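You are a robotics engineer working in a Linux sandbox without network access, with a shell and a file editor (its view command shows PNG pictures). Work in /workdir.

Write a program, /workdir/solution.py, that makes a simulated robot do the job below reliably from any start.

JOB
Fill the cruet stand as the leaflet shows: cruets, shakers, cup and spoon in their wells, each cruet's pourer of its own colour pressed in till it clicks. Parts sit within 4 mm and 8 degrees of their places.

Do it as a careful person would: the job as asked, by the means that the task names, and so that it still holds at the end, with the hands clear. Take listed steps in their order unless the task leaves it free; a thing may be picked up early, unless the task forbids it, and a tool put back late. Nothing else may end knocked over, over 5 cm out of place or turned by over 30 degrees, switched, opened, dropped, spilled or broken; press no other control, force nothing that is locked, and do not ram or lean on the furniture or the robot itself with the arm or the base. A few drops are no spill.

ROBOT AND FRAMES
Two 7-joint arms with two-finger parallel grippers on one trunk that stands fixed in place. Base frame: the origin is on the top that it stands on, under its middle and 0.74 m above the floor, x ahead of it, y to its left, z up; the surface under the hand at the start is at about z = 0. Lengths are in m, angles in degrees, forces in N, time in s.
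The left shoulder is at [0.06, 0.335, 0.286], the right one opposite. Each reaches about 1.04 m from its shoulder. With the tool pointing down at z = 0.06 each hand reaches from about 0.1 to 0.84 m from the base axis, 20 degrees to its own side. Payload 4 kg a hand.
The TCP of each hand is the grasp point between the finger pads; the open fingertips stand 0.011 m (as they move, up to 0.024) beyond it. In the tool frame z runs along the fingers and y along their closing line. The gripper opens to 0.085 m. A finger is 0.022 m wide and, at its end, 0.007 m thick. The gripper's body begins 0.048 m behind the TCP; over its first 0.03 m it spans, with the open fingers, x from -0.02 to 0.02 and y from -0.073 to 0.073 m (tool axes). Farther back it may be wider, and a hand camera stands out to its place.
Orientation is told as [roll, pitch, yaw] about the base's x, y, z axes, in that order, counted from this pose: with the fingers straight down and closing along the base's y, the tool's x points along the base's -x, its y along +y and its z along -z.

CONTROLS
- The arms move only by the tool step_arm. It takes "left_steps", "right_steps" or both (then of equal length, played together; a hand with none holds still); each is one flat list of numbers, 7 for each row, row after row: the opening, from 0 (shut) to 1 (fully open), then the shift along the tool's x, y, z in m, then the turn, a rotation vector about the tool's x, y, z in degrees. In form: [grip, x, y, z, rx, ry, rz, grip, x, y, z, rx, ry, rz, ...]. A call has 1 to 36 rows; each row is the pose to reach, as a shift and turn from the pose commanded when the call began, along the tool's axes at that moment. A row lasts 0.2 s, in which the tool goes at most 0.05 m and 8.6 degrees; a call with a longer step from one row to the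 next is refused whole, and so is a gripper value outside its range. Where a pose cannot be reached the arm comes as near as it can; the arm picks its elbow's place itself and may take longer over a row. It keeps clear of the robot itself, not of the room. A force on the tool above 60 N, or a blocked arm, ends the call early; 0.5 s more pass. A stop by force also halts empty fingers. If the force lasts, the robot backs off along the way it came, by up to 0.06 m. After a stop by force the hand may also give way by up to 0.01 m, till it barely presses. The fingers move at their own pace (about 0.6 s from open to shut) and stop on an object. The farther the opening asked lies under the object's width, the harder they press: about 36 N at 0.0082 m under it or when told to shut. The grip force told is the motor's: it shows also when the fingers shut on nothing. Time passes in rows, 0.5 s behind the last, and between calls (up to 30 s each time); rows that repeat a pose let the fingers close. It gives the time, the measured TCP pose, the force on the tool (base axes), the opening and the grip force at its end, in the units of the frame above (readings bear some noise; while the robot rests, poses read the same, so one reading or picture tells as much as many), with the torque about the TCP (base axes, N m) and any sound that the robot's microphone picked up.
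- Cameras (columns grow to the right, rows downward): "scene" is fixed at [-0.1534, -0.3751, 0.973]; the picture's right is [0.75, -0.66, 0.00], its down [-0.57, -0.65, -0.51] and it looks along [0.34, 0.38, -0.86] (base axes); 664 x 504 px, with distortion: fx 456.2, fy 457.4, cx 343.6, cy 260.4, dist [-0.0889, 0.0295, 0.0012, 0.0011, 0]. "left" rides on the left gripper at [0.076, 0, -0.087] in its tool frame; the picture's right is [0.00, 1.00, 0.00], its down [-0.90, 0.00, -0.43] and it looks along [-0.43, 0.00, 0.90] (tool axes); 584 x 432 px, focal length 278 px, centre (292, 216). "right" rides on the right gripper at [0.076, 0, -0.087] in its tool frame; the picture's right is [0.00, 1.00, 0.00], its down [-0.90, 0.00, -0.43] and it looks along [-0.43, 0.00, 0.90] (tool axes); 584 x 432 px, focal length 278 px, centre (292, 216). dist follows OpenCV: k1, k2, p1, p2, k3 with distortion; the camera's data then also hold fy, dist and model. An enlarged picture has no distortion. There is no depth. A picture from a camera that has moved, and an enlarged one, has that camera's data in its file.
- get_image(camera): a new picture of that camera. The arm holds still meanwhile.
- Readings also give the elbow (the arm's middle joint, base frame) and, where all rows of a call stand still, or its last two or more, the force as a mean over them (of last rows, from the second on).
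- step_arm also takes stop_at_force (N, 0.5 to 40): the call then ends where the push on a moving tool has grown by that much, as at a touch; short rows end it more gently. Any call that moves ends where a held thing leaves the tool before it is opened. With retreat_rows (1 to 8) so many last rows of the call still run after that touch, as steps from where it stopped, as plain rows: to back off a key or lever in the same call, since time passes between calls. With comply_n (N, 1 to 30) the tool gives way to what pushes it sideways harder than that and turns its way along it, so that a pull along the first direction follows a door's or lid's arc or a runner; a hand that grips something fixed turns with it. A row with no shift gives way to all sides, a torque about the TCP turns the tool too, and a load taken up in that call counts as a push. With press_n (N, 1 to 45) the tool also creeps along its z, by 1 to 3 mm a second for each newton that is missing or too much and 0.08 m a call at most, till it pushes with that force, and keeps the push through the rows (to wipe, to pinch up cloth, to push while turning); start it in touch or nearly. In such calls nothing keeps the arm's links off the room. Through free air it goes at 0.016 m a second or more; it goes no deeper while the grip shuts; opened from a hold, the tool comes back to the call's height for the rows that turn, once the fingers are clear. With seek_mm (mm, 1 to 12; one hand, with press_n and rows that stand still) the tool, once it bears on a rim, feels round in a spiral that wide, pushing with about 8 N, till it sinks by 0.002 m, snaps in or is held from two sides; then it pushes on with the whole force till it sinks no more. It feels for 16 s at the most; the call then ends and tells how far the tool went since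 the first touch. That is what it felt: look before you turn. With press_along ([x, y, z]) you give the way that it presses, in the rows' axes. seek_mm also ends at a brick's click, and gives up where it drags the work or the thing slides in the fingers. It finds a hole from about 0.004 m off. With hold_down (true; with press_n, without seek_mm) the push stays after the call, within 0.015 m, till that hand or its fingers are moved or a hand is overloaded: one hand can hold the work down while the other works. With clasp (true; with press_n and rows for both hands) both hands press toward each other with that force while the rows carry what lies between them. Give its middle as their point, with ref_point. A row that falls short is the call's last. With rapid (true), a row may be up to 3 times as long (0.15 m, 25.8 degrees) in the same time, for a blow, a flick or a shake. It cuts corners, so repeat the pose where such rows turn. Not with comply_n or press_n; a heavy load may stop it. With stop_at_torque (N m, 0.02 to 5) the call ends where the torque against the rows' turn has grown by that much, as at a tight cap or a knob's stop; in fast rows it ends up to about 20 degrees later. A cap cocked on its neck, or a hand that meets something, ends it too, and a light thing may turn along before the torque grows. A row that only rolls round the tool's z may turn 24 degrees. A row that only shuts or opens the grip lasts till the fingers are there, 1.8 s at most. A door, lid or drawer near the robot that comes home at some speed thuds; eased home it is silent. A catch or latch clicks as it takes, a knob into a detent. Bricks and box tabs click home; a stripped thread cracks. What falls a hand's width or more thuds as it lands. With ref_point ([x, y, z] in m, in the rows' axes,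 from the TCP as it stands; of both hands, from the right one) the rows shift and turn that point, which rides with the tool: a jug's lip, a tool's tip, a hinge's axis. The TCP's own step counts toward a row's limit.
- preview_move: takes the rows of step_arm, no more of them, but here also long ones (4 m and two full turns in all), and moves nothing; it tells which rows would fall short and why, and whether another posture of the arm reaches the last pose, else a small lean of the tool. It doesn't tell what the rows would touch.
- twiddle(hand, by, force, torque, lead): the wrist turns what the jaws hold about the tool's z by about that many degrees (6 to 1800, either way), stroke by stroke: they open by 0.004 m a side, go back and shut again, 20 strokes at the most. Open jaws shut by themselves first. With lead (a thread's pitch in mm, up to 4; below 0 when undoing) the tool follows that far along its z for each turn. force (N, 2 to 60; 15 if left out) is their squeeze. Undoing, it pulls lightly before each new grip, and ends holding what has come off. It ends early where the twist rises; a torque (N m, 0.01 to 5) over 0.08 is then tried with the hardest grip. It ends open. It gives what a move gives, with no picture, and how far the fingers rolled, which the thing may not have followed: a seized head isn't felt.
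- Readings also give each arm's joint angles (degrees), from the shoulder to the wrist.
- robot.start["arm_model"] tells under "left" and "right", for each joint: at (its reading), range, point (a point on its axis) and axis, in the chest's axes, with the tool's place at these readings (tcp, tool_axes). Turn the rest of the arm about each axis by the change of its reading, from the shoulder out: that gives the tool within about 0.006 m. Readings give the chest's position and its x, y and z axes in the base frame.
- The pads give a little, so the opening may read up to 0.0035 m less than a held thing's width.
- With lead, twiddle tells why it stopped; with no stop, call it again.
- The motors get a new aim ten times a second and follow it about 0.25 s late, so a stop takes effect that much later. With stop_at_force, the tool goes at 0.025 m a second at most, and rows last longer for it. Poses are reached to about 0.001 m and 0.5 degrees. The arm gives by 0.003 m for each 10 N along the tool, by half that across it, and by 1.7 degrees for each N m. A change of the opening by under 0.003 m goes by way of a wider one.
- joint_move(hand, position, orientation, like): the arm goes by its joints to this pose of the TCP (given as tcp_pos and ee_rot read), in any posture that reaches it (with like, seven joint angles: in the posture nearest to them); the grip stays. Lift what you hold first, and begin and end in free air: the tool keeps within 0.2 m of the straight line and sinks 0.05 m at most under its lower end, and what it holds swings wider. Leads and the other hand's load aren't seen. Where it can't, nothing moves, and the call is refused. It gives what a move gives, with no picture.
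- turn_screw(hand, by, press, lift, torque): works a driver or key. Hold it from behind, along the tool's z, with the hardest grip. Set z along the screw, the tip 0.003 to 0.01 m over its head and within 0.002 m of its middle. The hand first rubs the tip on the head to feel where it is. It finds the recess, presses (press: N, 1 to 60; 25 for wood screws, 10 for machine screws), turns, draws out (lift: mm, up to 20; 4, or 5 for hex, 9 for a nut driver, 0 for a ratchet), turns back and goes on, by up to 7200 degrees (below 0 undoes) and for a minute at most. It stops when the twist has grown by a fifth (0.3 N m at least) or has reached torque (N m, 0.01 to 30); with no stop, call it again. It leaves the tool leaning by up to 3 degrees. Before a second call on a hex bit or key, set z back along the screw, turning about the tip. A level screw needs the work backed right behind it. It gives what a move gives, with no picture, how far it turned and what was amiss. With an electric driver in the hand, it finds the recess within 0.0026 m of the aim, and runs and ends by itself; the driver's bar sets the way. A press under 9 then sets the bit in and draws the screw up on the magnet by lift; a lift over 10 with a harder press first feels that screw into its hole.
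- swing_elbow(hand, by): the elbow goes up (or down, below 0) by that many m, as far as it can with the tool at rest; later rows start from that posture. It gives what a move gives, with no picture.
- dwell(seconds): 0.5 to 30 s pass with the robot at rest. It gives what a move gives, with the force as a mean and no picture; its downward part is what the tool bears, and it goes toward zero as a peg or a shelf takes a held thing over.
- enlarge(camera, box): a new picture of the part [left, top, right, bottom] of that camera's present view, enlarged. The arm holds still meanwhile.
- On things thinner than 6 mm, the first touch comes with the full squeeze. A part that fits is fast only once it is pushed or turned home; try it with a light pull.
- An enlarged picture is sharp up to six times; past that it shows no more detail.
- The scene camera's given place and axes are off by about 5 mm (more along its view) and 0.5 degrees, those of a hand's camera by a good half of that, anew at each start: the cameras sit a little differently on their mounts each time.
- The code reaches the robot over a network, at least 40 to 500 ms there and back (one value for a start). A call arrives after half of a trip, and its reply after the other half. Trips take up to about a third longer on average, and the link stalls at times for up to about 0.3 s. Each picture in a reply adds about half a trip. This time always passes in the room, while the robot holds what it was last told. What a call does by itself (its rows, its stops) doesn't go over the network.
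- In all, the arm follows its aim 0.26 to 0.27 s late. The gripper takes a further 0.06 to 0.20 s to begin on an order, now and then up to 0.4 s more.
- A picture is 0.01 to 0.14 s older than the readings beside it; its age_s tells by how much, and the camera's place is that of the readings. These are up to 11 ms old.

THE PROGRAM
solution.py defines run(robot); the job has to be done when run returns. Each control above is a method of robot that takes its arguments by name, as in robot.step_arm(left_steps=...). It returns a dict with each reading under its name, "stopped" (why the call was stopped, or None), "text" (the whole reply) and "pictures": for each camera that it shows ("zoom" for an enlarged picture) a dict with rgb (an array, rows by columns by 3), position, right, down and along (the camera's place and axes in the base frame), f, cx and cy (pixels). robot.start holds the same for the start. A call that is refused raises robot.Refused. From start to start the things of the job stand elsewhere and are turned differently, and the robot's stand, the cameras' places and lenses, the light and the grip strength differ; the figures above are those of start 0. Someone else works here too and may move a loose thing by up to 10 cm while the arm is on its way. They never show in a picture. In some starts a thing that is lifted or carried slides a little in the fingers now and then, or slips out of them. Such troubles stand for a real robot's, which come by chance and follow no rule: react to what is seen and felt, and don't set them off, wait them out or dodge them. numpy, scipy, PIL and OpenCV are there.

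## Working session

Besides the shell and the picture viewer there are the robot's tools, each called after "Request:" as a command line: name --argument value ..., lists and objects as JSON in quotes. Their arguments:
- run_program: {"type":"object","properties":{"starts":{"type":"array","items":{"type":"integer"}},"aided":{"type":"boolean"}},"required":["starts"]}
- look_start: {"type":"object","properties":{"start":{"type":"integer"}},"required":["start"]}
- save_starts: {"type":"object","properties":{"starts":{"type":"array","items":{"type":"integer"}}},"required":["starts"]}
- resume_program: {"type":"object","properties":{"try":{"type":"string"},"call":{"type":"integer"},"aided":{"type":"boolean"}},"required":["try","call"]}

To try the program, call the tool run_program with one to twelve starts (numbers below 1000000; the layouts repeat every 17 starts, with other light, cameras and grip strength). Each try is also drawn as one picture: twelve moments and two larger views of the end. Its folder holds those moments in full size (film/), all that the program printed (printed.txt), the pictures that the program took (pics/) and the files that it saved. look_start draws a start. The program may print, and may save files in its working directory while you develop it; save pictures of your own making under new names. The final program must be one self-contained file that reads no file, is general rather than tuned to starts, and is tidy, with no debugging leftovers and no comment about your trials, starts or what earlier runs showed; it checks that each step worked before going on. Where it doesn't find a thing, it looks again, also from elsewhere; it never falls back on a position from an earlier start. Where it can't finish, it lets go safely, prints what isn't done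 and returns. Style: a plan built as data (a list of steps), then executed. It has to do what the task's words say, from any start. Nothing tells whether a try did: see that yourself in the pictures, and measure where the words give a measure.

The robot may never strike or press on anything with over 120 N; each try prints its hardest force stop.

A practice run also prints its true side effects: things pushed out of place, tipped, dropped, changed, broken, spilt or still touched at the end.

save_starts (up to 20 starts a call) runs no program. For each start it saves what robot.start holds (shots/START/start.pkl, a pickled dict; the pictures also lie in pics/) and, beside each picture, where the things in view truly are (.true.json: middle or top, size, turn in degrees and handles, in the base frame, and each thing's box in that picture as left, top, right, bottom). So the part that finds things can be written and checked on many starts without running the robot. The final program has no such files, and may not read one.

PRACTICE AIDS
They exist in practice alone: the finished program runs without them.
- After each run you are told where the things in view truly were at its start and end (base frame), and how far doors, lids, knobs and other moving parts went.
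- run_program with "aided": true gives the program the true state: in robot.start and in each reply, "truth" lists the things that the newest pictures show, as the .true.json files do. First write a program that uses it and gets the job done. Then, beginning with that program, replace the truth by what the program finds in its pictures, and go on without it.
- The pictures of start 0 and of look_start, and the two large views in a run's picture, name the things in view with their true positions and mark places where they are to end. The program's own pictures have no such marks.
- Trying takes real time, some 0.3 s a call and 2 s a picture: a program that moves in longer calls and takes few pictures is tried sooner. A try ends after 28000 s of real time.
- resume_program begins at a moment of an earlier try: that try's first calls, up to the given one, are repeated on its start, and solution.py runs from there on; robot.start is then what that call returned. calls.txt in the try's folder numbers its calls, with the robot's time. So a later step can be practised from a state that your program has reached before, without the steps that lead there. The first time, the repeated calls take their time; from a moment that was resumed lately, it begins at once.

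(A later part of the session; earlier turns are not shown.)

```bash
cd /workdir && cat dev/p7_plan.py
```

```text
# ---------------------------------------------------------------- choosing grasps and viewpoints

# Where a shape may be held, in mm and degrees: the height on its axis, its width there, how far the
# fingertips go past that point, the slants of the tool from the axis, and a cost.
HOLDS = {
    CRUET: [(112, 26.2, 9, (0,), 0), (112, 26.2, 9, (15,), 1.5), (113, 26.2, 7, (30, 45), 2),
            (62, 44, 11, (45, 60, 75, 90, 105, 125), 1.5)],
    POURER: [(22, 26.8, 6.5, (0,), 0), (22, 26.8, 6.5, (15,), 0.3), (22, 26.8, 5, (30,), 0.6),
             (22.5, 26.8, 3.5, (45,), 1), (27, 26.8, 6, (60, 75), 0.8), (26, 26.8, 6, (90,), 0.8),
             (26, 26.8, 3, (60, 90), 2.5), (46, 7.6, 5, (0, 30, 60, 90), 7), (20, 26.8, 4, (120, 150), 1)],
    SHAKER: [(54, 35, 12, (0, 15), 0), (50, 35, 8, (30, 60, 75, 90), 0.2), (50, 35, 6, (45,), 0.3),
             (25, 35, 6, (90, 110), 1.5), (20, 35, 7, (135,), 1)],
    CUP: [(52, 57.6, 14, (0, 15), 0), (51, 57.6, 11, (30, 45, 60, 75, 90), 0.3), (18, 50, 10, (110, 135), 1)],
    SPOON: [(69, 14, 1, (45,), 0), (70, 14, 2.5, (52,), 0), (71, 14, 4, (60,), 0), (74, 14, 6.5, (75, 90), 0),
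            (69, 14, 6, (45, 60), -0.5), (65, 14, 1, (37,), 0), (60, 14, 0, (30,), 0.5), (52, 14, -3.5, (24,), 4),
            (74, 14, 3, (110, 130), 0), (45, 14, 4, (75, 90), 1), (45, 14, 1, (110,), 1), (45, 14, -3, (130,), 2),
            (74, 14, 2.5, (90,), 2), (22, 14, 1, (60, 90, 120), 4),
            (110.5, 45, 8, (0, 15, 30, 45, 60, 90), 9), (110.5, 45, 3.5, (60, 90), 10)],
}
# The same for a spoon that is awkward to get at, each with the turns that take the tool round the spoon.
ODD_SPOON_HOLDS = [
    (turn(EZ, [180]), [(32, 14, -1.5, (90,), 0), (45, 14, -1.5, (90,), 1), (110.5, 45, -1.5, (90,), 6)]),
    (turn(EZ, [-20, 20]), [(height, 14, 1, (60, 90, 120), 12) for height in (22, 48, 70)]),
    (turn(EY, [-36, -18, 18, 36]), [(110.5, 45, 6, (55, 90, 125), 12)]),
]
FINGER_ROOM, RELEASE_ROOM = 12 * MM, 9 * MM
BACK_OFF, LIFT = 50 * MM, 50 * MM
EASY, HOPELESS = 10, 60
ROLLS = frame(0 * EX, turn(EZ, np.arange(0, 360, 15)))
ATTITUDES = np.vstack([(turn(EZ, side) @ turn(EY, lean) @ turn(EZ, -side)) @ turn(EZ, np.arange(0, 360, 30)) @ DOWN
                       for lean, side in [(0, 0), *itertools.product((14, 28, 42, 56), range(0, 360, 30))]])
MEETINGS = flat(0.36, 0, np.arange(0, 360, 30), 0.25)
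Pick = collections.namedtuple("Pick", "cost arm grasp posture rest relayed", defaults=[None, False])
Place = collections.namedtuple("Place", "cost goal posture")


def grasps(shape):
    """Tool poses in a part's frame; a round part's may be rolled about its axis."""
    groups = [([np.eye(3)], HOLDS[shape])] + ODD_SPOON_HOLDS * (shape is SPOON)
    for spins, holds in groups:
        for spin, (height, width, bite, slants, cost) in itertools.product(spins, holds):
            for slant, flip in itertools.product(slants, (0, 180)):
                tool = frame(EZ * height * MM, spin @ turn(EZ, -90) @ turn(EY, slant) @ DOWN @ turn(EZ, flip))
                yield Grasp(tool @ frame(EZ * (bite * MM - fingertip(width * MM))), width * MM, cost)


def backed(tool, distance=BACK_OFF):
    return tool @ frame(-EZ * distance)


def rolled(shape, pose):
    """The poses in which a part looks the same, but for a label."""
    return pose[None] if shape is SPOON else pose @ ROLLS


def ranked(costs):
    """The indices of the finite costs, the lowest first."""
    return np.argsort(costs)[:np.isfinite(costs).sum()]


class Planner:
    """Chooses how a part is taken and put, by the room that hand and arm have."""

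    def __init__(self, room, arms, failures=()):
        self.room, self.arms, self.failures = room, arms, failures
        self.detours = collections.Counter()

    def hand_costs(self, tools, sweeps):
        """The cost of each tool pose, by its slant and by the tightest of some (poses, spheres, things)."""
        costs = (angle(tools[:, :3, 2], -EZ) / 50) ** 2
        gaps = np.where(costs < 3.4, 1.0, -1.0)
        for poses, spheres, things in sweeps:
            if (alive := gaps > 0).any():
                gaps[alive] = np.minimum(gaps[alive], self.room.hand_gaps(poses[alive], spheres, things))
        costs += (np.maximum(7 - gaps / MM, 0) / 3) ** 2 + 2 * np.maximum(2 - gaps / MM, 0)
        return np.where(gaps > 0, costs, np.inf)

    def pick_costs(self, part, grasp):
        """The grasp at every roll that the part allows, and what each costs."""
        up = part.pose[2, :3]
        rolls = rolled(part.shape, flat(0, 0, 0 if part.shape is SPOON else np.degrees(np.arctan2(up[1], up[0]))))
        tools, others = part.pose @ rolls @ grasp.tool, self.room.without(part.name)
        shut, spread = hand_beads(grasp.width), hand_beads(grasp.width + FINGER_ROOM)
        costs = self.hand_costs(tools, [(tools, shut, others)]
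                                + [(backed(tools, back), spread, others) for back in (0, 0.025, BACK_OFF)]
                                + [(shifted(tools, EZ * rise), shut, others) for rise in (LIFT / 2, LIFT)])
        if part.shape is CRUET:
            costs += (norm(tools[:, :2, 3] - part.centre[:2]) / (25 * MM)) ** 2
        for failed in self.failures:
            alike = (angle(tools[:, :3, 2], failed[:3, 2]) < 12) & (np.abs(tools[:, :3, 1] @ failed[:3, 1]) > 0.9)
            costs += 4 * (alike & (norm(tools[:, :3, 3] - failed[:3, 3]) < 10 * MM))
        return rolls @ grasp.tool, costs

    def place_costs(self, part, grasp, goal, mates):
        """The goal at every roll that the part allows, and what it costs to put the part there in this grasp."""
        goals = rolled(part.shape, goal)
        tools = goals @ grasp.tool
        others = self.room.without(part.name, *(set(mates) - {"stand"}))
        strangers = self.room.without(part.name, *mates)
        column = np.vstack([part.at(goal).skin + EZ * rise for rise in (3 * MM, LIFT / 2, LIFT)])
        if clearance(column, strangers).min() < 2 * MM:
            return goals, np.full(len(goals), np.inf)
        shut, spread = hand_beads(grasp.width), hand_beads(grasp.width + RELEASE_ROOM)
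        return goals, self.hand_costs(tools, [(backed(tools, d), spread, others) for d in (0, 0.025, BACK_OFF)]
                                      + [(shifted(tools, EZ * rise), shut, others) for rise in (0, LIFT / 2, LIFT)])

    @staticmethod
    def cheapest(costs, solve, count=4):
        """Of the first few workable choices by these costs, the cheapest in all: (cost, index, posture)."""
        solved = ((costs[i] + found[0], i, found[1]) for i in ranked(costs) if (found := solve(i)))
        return min(itertools.islice(solved, count), key=lambda entry: entry[0], default=None)

    def pick(self, arm, part, grasp, tools, costs):
        others = self.room.without(part.name)

        def solve(i):
            tool = part.pose @ tools[i]
            return arm.posture_for([backed(tool), tool, shifted(tool, EZ * LIFT)], others)

        best = self.cheapest(costs, solve)
        return best and Pick(best[0], arm, grasp._replace(tool=tools[best[1]]), best[2])

    def place(self, arm, part, grasp, goals, costs, near=None, partner_body=None):
        others = self.room.without(part.name)

        def solve(i):
            tool = goals[i] @ grasp.tool
            return arm.posture_for([shifted(tool, EZ * LIFT), tool, backed(tool)], others, near, partner_body)

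        best = self.cheapest(costs, solve)
        return best and Place(best[0], goals[best[1]], best[2])

    def transfer(self, part, goal, mates, picks):
        """The best pick after which the part can be put at the goal, or None; picks remembers work done."""
        best = None
        for dear in (False, True):
            choices = []
            for number, grasp in enumerate(grasps(part.shape)):
                if (grasp.cost > 5) != dear or best and best.cost < grasp.cost + 3:
                    continue
                if number not in picks:
                    picks[number] = self.pick_costs(part, grasp)
                if np.isfinite(picks[number][1]).any():
                    places = self.place_costs(part, grasp, goal, mates)
                    choices.append((grasp.cost + picks[number][1].min() + places[1].min(), number, grasp, places))
            for (least, number, grasp, places), arm in itertools.product(sorted(choices), self.arms):
                if least + 2 > (best.cost if best else 1e9):
                    break
                if (number, arm) not in picks:
                    picks[number, arm] = self.pick(arm, part, grasp, *picks[number])
                if (pick := picks[number, arm]) and (place := self.place(arm, part, grasp, *places, pick.posture)):
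                    if not best or grasp.cost + pick.cost + place.cost < best.cost:
                        best = pick._replace(cost=grasp.cost + pick.cost + place.cost)
        return best

    def all_picks(self, part):
        """The picks of a part, whatever is to be done with it, the best first."""
        picks = [pick._replace(cost=pick.cost + grasp.cost) for grasp in grasps(part.shape) for arm in self.arms
                 if (pick := self.pick(arm, part, grasp, *self.pick_costs(part, grasp)))]
        return sorted(picks, key=lambda pick: pick.cost)

    def turning(self, part, goal):
        """The best pick by which a part can be turned where it sits, and its poses on the way; or None.

        Where no hand can turn it all the way to the goal, a share of the way will do.
        """
        others = self.room.without(part.name)
        for share, pick in itertools.product((1, 0.5, 0.25, 0.12), self.all_picks(part)):
            way = between(part.pose, goal, np.linspace(0, share, 25))
            tools = way[::3] @ pick.grasp.tool
            tools = np.array([backed(tools[0]), *tools, backed(tools[-1])])
            if (self.room.hand_gaps(tools, hand_beads(pick.grasp.width + RELEASE_ROOM), others).min() > 0
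                    and (found := pick.arm.posture_for(tools, others))):
                return pick._replace(posture=found[1]), way
        return None

    def meeting(self, giver, part, hold, goal, mates):
        """The pick by which the other hand takes a part for the goal, and where the giver holds it out; or None."""
        taker, things, choices = giver.partner, self.room.without(part.name), []
        holding = placed(hold.tool, hand_capsules(hold.width))
        for grasp in grasps(part.shape):
            spheres = hand_beads(grasp.width + FINGER_ROOM)
            points = carry(np.array([backed(grasp.tool, d) for d in (0, 0.025, BACK_OFF)]), spheres[:, :3])
            if (capsule_gaps(points, holding) - spheres[:, 3]).min() < 8 * MM:
                continue
            place = self.place(taker, part, grasp, *self.place_costs(part, grasp, goal, mates), None, giver.parked_body)
            for pose in MEETINGS if place else ():
                offer, tool = pose @ hold.tool, pose @ grasp.tool
                if (given := giver.posture_for([offer, backed(offer, 0.1)], things)) and (taken := taker.posture_for(
                        [backed(tool, 0.1), tool], things, place.posture, giver.kinematics.capsules(given[1]))):
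                    cost = grasp.cost + place.cost + (given[0] + taken[0]) / 2
                    choices.append((Pick(cost, taker, grasp, taken[1]), offer, given[1]))
        return min(choices, key=lambda choice: choice[0].cost, default=None)

    def relay(self, part, goal, mates):
        """The best pick after which the other hand can take the part over and put it at the goal, or None."""
        picks = (pick._replace(cost=pick.cost + meeting[0].cost, relayed=True) for pick in self.all_picks(part)
                 if (meeting := self.meeting(pick.arm, part, pick.grasp, goal, mates)))
        return min(itertools.islice(picks, 8), key=lambda pick: pick.cost, default=None)

    def way(self, part, goal, mates, later=None):
        """The best pick towards the goal, with the rest or the change of hands that it needs if any, or None.

        With a later planner, the part is only set aside for now, to where that one can take it from.
        """
        picks, ways = {}, []
        if not later and (pick := self.transfer(part, goal, mates, picks)):
            if pick.cost < EASY:
                return pick
            ways.append(pick)
        if not later and part.shape is SPOON and (pick := self.relay(part, goal, mates)):
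            ways.append(pick)
        for rest in self.rests(part):
            if first := self.transfer(part, rest, [], picks):
                second = (later or self).transfer(part.at(rest), goal, mates, {})
                cost = first.cost + (second.cost if second else HOPELESS + 2) + 6 * self.detours[part.name] - 2
                ways.append(first._replace(cost=cost, rest=rest))
                if len(ways) > 20 or second and second.cost < EASY - 3 + len(ways) / 2:
                    break
        return min(ways, key=lambda way: way.cost, default=None)

    def tug(self, part):
        """An arm, its posture, and its tool poses to draw a cornered part into the open by a fingertip; or None."""
        others, spheres = self.room.without(part.name), hand_beads(0)
        walls = [thing for thing in others if thing.shape is not BOARD]
        top = part.skin[np.argmax(part.skin[:, 2] - norm((part.skin - part.centre)[:, :2]) / 4)]
        pulls = ring(16) * 50 * MM
        trails = part.skin + EZ * 3 * MM + pulls[:, None, None] * np.linspace(0, 1, 5)[:, None, None]
        gaps = np.minimum(self.room.gaps(trails, others), capsule_gaps(trails, self.room.fixtures)).min(2)
        ends = (part.skin + pulls[:, None]) * [1, 1, 0] + EZ * (part.low[2] + 15 * MM)
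        scope = np.minimum(self.room.gaps(ends + EZ * 0.04, walls), capsule_gaps(ends, self.room.fixtures))
        costs = norm((part.centre + pulls - [0.38, 0, 0])[:, :2] * [2, 1]) - 3 * np.minimum(scope, 0.05).mean(1)
        costs[gaps.min(1) < np.minimum(gaps[:, 0], 0) - MM] = np.inf
        for pull, behind, arm in itertools.product(pulls[ranked(costs)], (0.4, 0.2, 0), self.arms):
            tools = backed(frame(top - behind * pull, ATTITUDES), fingertip(0))
            ways = shifted(tools[:, None], np.array([EZ * 30 * MM, 0 * pull, pull, pull + EZ * 30 * MM]))
            if best := self.cheapest(self.hand_costs(tools, [(ways[:, i], spheres, others) for i in range(4)]),
                                     lambda i: arm.posture_for(ways[i], others)):
                return arm, best[2], ways[best[1]]
        return None

    def rests(self, part, tipping=False):
        """Poses in which the part may be set down at a free spot, the upright ones first; or ones that it tips from."""
        others = self.room.without(part.name)
        obstacles = [thing for thing in others if thing.shape not in (BOARD, DRYING_BOARD)]
        spots = grid(np.arange(0.14, 0.56, 0.02), np.arange(-0.36, 0.5, 0.02), [0])
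        foot = ring(8) * (70 * MM if part.shape is SPOON else 30 * MM)
        floors = ground(spots[:, None] + np.vstack([foot, foot / 2]), others)
        spots[:, 2] = floors[:, 0]
        headroom = self.room.gaps(spots + EZ * 0.09, others) + clearance(spots + EZ * 0.09, obstacles)
        costs = norm((spots[:, :2] - [0.38, np.clip(part.centre[1], -0.25, 0.25)]) * [1.5, 1]) - 4 * headroom
        crowded = clearance(spots[:, None] + EZ * 25 * MM + foot, obstacles).min(1) < 20 * MM
        costs[(np.ptp(floors, axis=1) > 0) | (floors[:, 0] > 15 * MM) | crowded] = np.inf
        chosen = []
        while len(chosen) < 5 and np.isfinite(costs).any():
            chosen.append(spots[costs.argmin()])
            costs[norm(spots - chosen[-1]) < 0.11] = np.inf
        if tipping:
            groups = [leaning((tilt,), 45, roll) for tilt in (70, 110, 45, 20) for roll in (0, 180)]
        elif part.shape is SPOON:
            groups = [leaning((82.2,), 30), leaning((90,), 90, 180)]
        else:
            groups = [np.eye(3)[None], leaning((84.5 if part.shape is CUP else 90,), 45)]
        for spins, spot in itertools.product(groups, chosen):
            for spin in spins:
                guess = part.at(frame(spot, spin) @ frame(-part.shape.centre))
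                yield shifted(guess.pose, EZ * (spot[2] - guess.skin[:, 2].min()))


SIGHT = unit([-0.24, 0, 1])


def towards(direction):
    """A wish for viewpoint: to look from this direction."""
    return lambda tools, sights: (angle(sights, -direction) / 12) ** 2


def viewpoint(arm, target, points, distance, earlier, slope, wish=None):
    """A tool pose and posture from which the camera shows the points well, unlike the earlier views, or None."""
    spins, farther = np.vstack([ATTITUDES] * 2), np.repeat([0, 1], len(ATTITUDES))
    sights = spins @ SIGHT
    eyes = target - (distance * (1 + 0.3 * farther))[:, None] * sights
    tools = frame(eyes - spins @ arm.lens.mount[:3, 3], spins)
    things, partner = arm.room.without(), arm.partner
    hiders = [thing for thing in things if thing.distance(target[None])[0] > 3 * MM]
    bodies = np.vstack([arm.room.fixtures]
                       + [partner.body(hand=hand_capsules(partner.width))] * (partner.load is not None))
    costs = (norm(tools[:, :3, 3] - arm.tool[:3, 3]) / 0.25 + ((angle(sights, -EZ) - slope) / 15) ** 2 + 1.5 * farther
             + angle(spins[:, :, 0], arm.tool[:3, 0]) / 70 + angle(spins[:, :, 2], -EZ) / 40)
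    for view in earlier:
        costs += (np.maximum(42 - angle(sights, target - view.pose[:3, 3]), 0) / 10) ** 2
    costs += wish(tools, sights) if wish else 0
    costs[~arm.kinematics.may_reach(tools)] = np.inf
    for batch in np.array_split(np.flatnonzero(np.isfinite(costs)), 16):
        probes = points[:, None] + (eyes[batch, None] - points)[:, :, None] * np.geomspace(0.015, 0.7, 16)[:, None]
        costs[batch] += 8 * ((clearance(probes, hiders, MM) < 0) | (capsule_gaps(probes, bodies) < 0)).any(2).mean(1)
    spheres = arm.spheres()

    def solve(i):
        return arm.room.hand_gaps(tools[i], spheres, things) > 22 * MM and arm.posture_for([tools[i]], things)

    best = Planner.cheapest(costs, solve)
    return best and (tools[best[1]], best[2])
```

```bash
cd /workdir && ./build.sh dev/x_debug.py && export OMP_NUM_THREADS=1 && (python mock.py 2 12 > tmp/o1.txt 2>&1 & python mock.py 7 15 > tmp/o2.txt 2>&1; wait); cat tmp/o1.txt tmp/o2.txt; sed -n 1,222p dev/x_debug.py | head -c 11000
```

```text
2602 solution.py
2 sim1481 cpu26 watch 58/76  adj:oil8 adj:lem27 gre>rest:l90/27 pep>rest:l110/35 spo:l60/45 adj:spo5 OK
12 sim1437 cpu38 watch 54/77  spo>rest:l75/14 oil>rest:l90/44 adj:oil9 adj:bal16 adj:lem11 spo:r37/14 adj:spo5 OK
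7 sim1370 cpu27 watch 57/65  sal>rest:r45/35 bal>rest:l90/44 adj:bal7 spo>rest:r90/14 spo:l37/14 adj:spo5 OK
15 sim1189 cpu23 watch 58/75  adj:lem60 adj:syr6 nowatch:yel spo:l45/14 adj:spo5 OK


# ================================================================ development logging (not part of the final program)
import functools, pickle, time, traceback
_log = open("log.txt", "w", buffering=1)
_state = dict(clock=0, truth={}, stack=[], views=0, job=None)
_dump = open("views.pkl", "wb")
_TRUE = {"cup": "steel mixing cup", "spoon": "steel tablespoon", "stand": "cruet stand"}
np.set_printoptions(precision=1, suppress=True, linewidth=200)
_print = print
PATIENCE, _CAP = 2400, 2800


def _say(*a):
    _log.write("%6.1f %s%s\n" % (_state["clock"], " " * len(_state["stack"]), " ".join(str(x) for x in a)))


class _Cap(BaseException):
    pass


def print(*a):
    _say("PRINT", *a)
    if isinstance(a[0], Exception) and not isinstance(a[0], Mishap):
        _log.write(traceback.format_exc())
        _print("BUG", traceback.format_exc()[-300:])
    seen = _state.setdefault("printed", set())
    if str(a[0]) not in seen and (len(seen) < 7 or str(a[0]).startswith(("Not", "The"))):
        _print("%.0fs" % _state["clock"], *(str(x)[:110] for x in a))
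    seen.add(str(a[0]))


def _err(thing):
    t = _state["truth"].get(_TRUE.get(thing.name, thing.name))
    if t is None or thing.pose is None:
        return ""
    tilt = angle(thing.pose[:3, 2], EZ)
    if thing.shape is SPOON:
        tilt = angle(-thing.pose[:3, 1], EZ)
    return " err%s tilt %.0f/%s yaw %.0f/%s" % ((thing.centre - t["centre"]) * 1e3, tilt, t["tilt"], heading(thing.pose), t["yaw"])


def _show(x):
    if isinstance(x, Thing):
        return x.name if x.pose is None else "%s@%s%s" % (x.name, np.round(x.centre * 1e3), _err(x))
    if isinstance(x, Pick):
        return "Pick(%s c%.1f slant%.0f w%.0f z%.0f rest%s)" % (x.arm.hand, x.cost, angle(x.grasp.tool[:3, 2], -EZ), x.grasp.width * 1e3, x.grasp.tool[2, 3] * 1e3, "RELAY" if x.relayed else None if x.rest is None else np.round(x.rest[:3, 3] * 1e3))
    if isinstance(x, Place):
        return "Place(c%.1f %s yaw%.0f)" % (x.cost, np.round(x.goal[:3, 3] * 1e3), heading(x.goal))
    if isinstance(x, Arm):
        return x.hand
    if isinstance(x, View):
        return "v%d" % x.number
    if isinstance(x, (list, tuple)):
        if len(x) > 4 and isinstance(x[0], (str, View)):
            return "[%s..%s]" % (_show(x[0]), _show(x[-1]))
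        return "[" + ",".join(_show(y) for y in x) + "]"
    if isinstance(x, np.ndarray) and x.shape == (4, 4):
        return "P%s" % np.round(x[:3, 3] * 1e3)
    if isinstance(x, (float, np.floating)):
        return "%.2f" % x
    return str(x)[:40] if isinstance(x, (str, bool, np.bool_, int, type(None))) else "."


def _wrap(cls, name, enter=True, after=None):
    inner = getattr(cls, name)

    @functools.wraps(inner)
    def outer(self, *a, **k):
        if enter:
            _say(">", name, *map(_show, a))
        _state["stack"].append(name)
        t0 = time.process_time()
        try:
            r = inner(self, *a, **k)
        finally:
            _state["stack"].pop()
        more = after(self, r, *a) if after else ""
        if r is not None or more or not enter:
            _say("<", name, _show(a[0]) if a and not enter else "", "=", _show(r), more, "cpu%.0f" % (time.process_time() - t0))
        return r
    setattr(cls, name, outer)


def _record(kind, **data):
    pickle.dump(dict(kind=kind, clock=_state["clock"], stack=list(_state["stack"]), **data), _dump)
    _dump.flush()


def _snapshot(job):
    return dict(things={n: t.pose for n, t in job.things.items()}, seated=set(job.seated), bounds=job.room.bounds.copy(),
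                loads={a.hand: (a.load.name, a.load.pose) for a in job.arms if a.load is not None}, truth=dict(_state["truth"]),
                readings={k: v for k, v in job.arms[0].readings.items() if k.startswith(HANDS)})


class _Spy:
    def __init__(self, robot):
        self.robot, self.start, self.Refused = robot, robot.start, robot.Refused

    def __getattr__(self, name):
        def call(**k):
            if _state["clock"] > _CAP:
                raise _Cap("cap")
            try:
                r = getattr(self.robot, name)(**k)
            except self.Refused as e:
                _say("REFUSED", name, str(e)[:100], np.round(k.get("like", [])), "from", [np.round(a.posture) for a in _state["job"].arms if a.hand == k.get("hand")])
                raise
            _state["clock"] = r.get("clock", _state["clock"])
            _state["truth"].update({t["name"]: t for t in r.get("truth") or []})
            _state["calls"] = _state.get("calls", 0) + 1
            if name in ("get_image", "enlarge"):
                _state["picture"] = r["pictures"]["zoom" if name == "enlarge" else k["camera"]]
            h = k.get("hand") or ("left" if "left_steps" in k else "right")
            opts = {a: b for a, b in k.items() if a in ("stop_at_force", "press_n", "seek_mm")}
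            if name == "joint_move":
                _state["swings"] = _state.get("swings", 0) + 1
            if opts or r.get("stopped") or r.get("heard"):
                _say("call", _state["calls"], name, opts, np.array(r[h + "_tcp_pos"]) * 1e3, "F", r[h + "_ft_force"], "w%.1f" % (r[h + "_width"] * 1e3),
                     "heard:%s" % r["heard"] if r.get("heard") else "", ("STOP " + ("touch" if "changed by as much" in r["stopped"] else r["stopped"][:160])) if r.get("stopped") else "")
            return r
        return call


_picture, _balance = Arm.picture, Lens.balance


def _picture2(self, *a, **k):
    view = _picture(self, *a, **k)
    view.number = _state["views"]
    _state["views"] += 1
    p = dict(_state["picture"])
    p["rgb"] = cv2.imencode(".png", np.asarray(p["rgb"], np.uint8))[1].tobytes()
    _record("view", number=view.number, picture=p, hand=self.hand, tool=view.tool, body=view.body, mount=self.lens.mount, stretch=self.lens.stretch,
            balance=getattr(self.lens, "balanced", None), call=_state["calls"], **_snapshot(_state["job"]))
    return view


def _balance2(self, wood, doubt=1.0):
    self.balanced = wood, doubt
    _balance(self, wood, doubt)


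Arm.picture, Lens.balance = _picture2, _balance2
_support, _polish, _find_part = support, polish, find_part


def support(thing, views, others):
    s = _support(thing, views, others)
    if _state["stack"] and _state["stack"][-1] in ("grip", "sitting", "check_stand") and not _state.get("quiet"):
        _say("support", _show(thing), _show(views), "%.2f" % s)
    _state["best"] = max(_state.get("best", 0), s)
    return s


def _quiet(f):
    def g(*a, **k):
        outer, _state["quiet"] = _state.get("quiet"), True
        r = f(*a, **k)
        _state["quiet"] = outer
        if not outer:
            _say(f.__name__, _show(a[1]), _show(r))
        return r
    return g


polish, find_part, find_furniture, labelled, calibrated = map(_quiet, (polish, find_part, find_furniture, labelled, calibrated))
_measure = Job.measure_load


def _measure2(self, arm):
    before, _state["best"] = arm.held, 0
    r = _measure(self, arm)
    _say("load v%d best %.2f moved %s %.1fdeg w%.1f" % (_state["views"] - 1, _state["best"], (arm.held.centre - before.centre) * 1e3, apart(before.pose, arm.held.pose)[1], arm.width * 1e3), _show(arm.held), "" if r else "NOWATCH")
    return r


Job.measure_load = _measure2
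for _n in ("survey", "make_room", "seat", "face_labels", "inspect", "finish", "bring", "adjust", "draw_out", "turn_label", "grip", "hand_over", "press_home", "put", "lower", "let_go", "set_aside", "clear_round", "overview", "calibrate", "free_hands", "look"):
    _wrap(Job, _n)
for _n in ("sitting", "straighten", "check_stand", "choose_place", "measure_load", "refresh", "find_label", "close_on"):
    _wrap(Job, _n, False)
_wrap(Job, "search", True, lambda s, r, names, *_: "\n        ".join([""] + [_show(s.things[n]) if n in s.things else n + " MISSING" for n in names]))
_wrap(Job, "read_labels", True, lambda s, r, *a: " ".join("%s %.1f/%.0f" % (n[:3], e, wrap(_state["truth"][n]["yaw"] - _state["truth"]["cruet stand"]["yaw"]) if _state["truth"] else 0) for n, e in s.label_errors.items()))
_wrap(Planner, "way", False)
_wrap(Router, "search", False)
_run, _init = run, Job.__init__


def _init2(self, robot):
    _init(self, robot)
    _state["job"] = self


Job.__init__ = _init2


def run(robot):
    try:
        _run(_Spy(robot))
    except (Exception, _Cap):
        _log.write(traceback.format_exc())
        _print(traceback.format_exc()[-500:])
    job, T = _state["job"], _state["truth"]
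    _record("end", **_snapshot(job))
    if "cruet stand" in T:
        stand, bad = flat(*T["cruet stand"]["centre"][:2], T["cruet stand"]["yaw"]), []
        things = {"stand": job.furniture[0].at(stand)}
        for n in ORDER:
            things[n] = job.parts[n].at(job.seat_of(n, things)[0])
            t = T.get(_TRUE.get(n, n))
            if t:
                e, yaw = norm(things[n].centre - t["centre"]) * 1e3, wrap(t["yaw"] - T["cruet stand"]["yaw"])
                _say("FINAL", n, "%.1f" % e, t["tilt"], yaw)
                if e > 3 or n in CRUETS and abs(yaw) > 5 or n != "spoon" and t["tilt"] > 4:
                    bad.append("%s %.0fmm t%s y%.0f" % (n, e, t["tilt"], yaw))
        _print("truth:", bad or "all good", "cpu %.0f views %d" % (time.process_time(), _state["views"]))
    elif "stand" in job.things:
        things = {"stand": job.things["stand"]}
        for n in ORDER:
            things[n] = job.parts[n].at(job.seat_of(n, things)[0])
        _print("seats:", " ".join("%s %.0f,%.0f" % (n[:3], *things[n].centre[:2] * 1e3) for n in things if n not in POURERS), "yaw %.0f cpu %.0f" % (heading(things["stand"].pose), time.process_time()))
```

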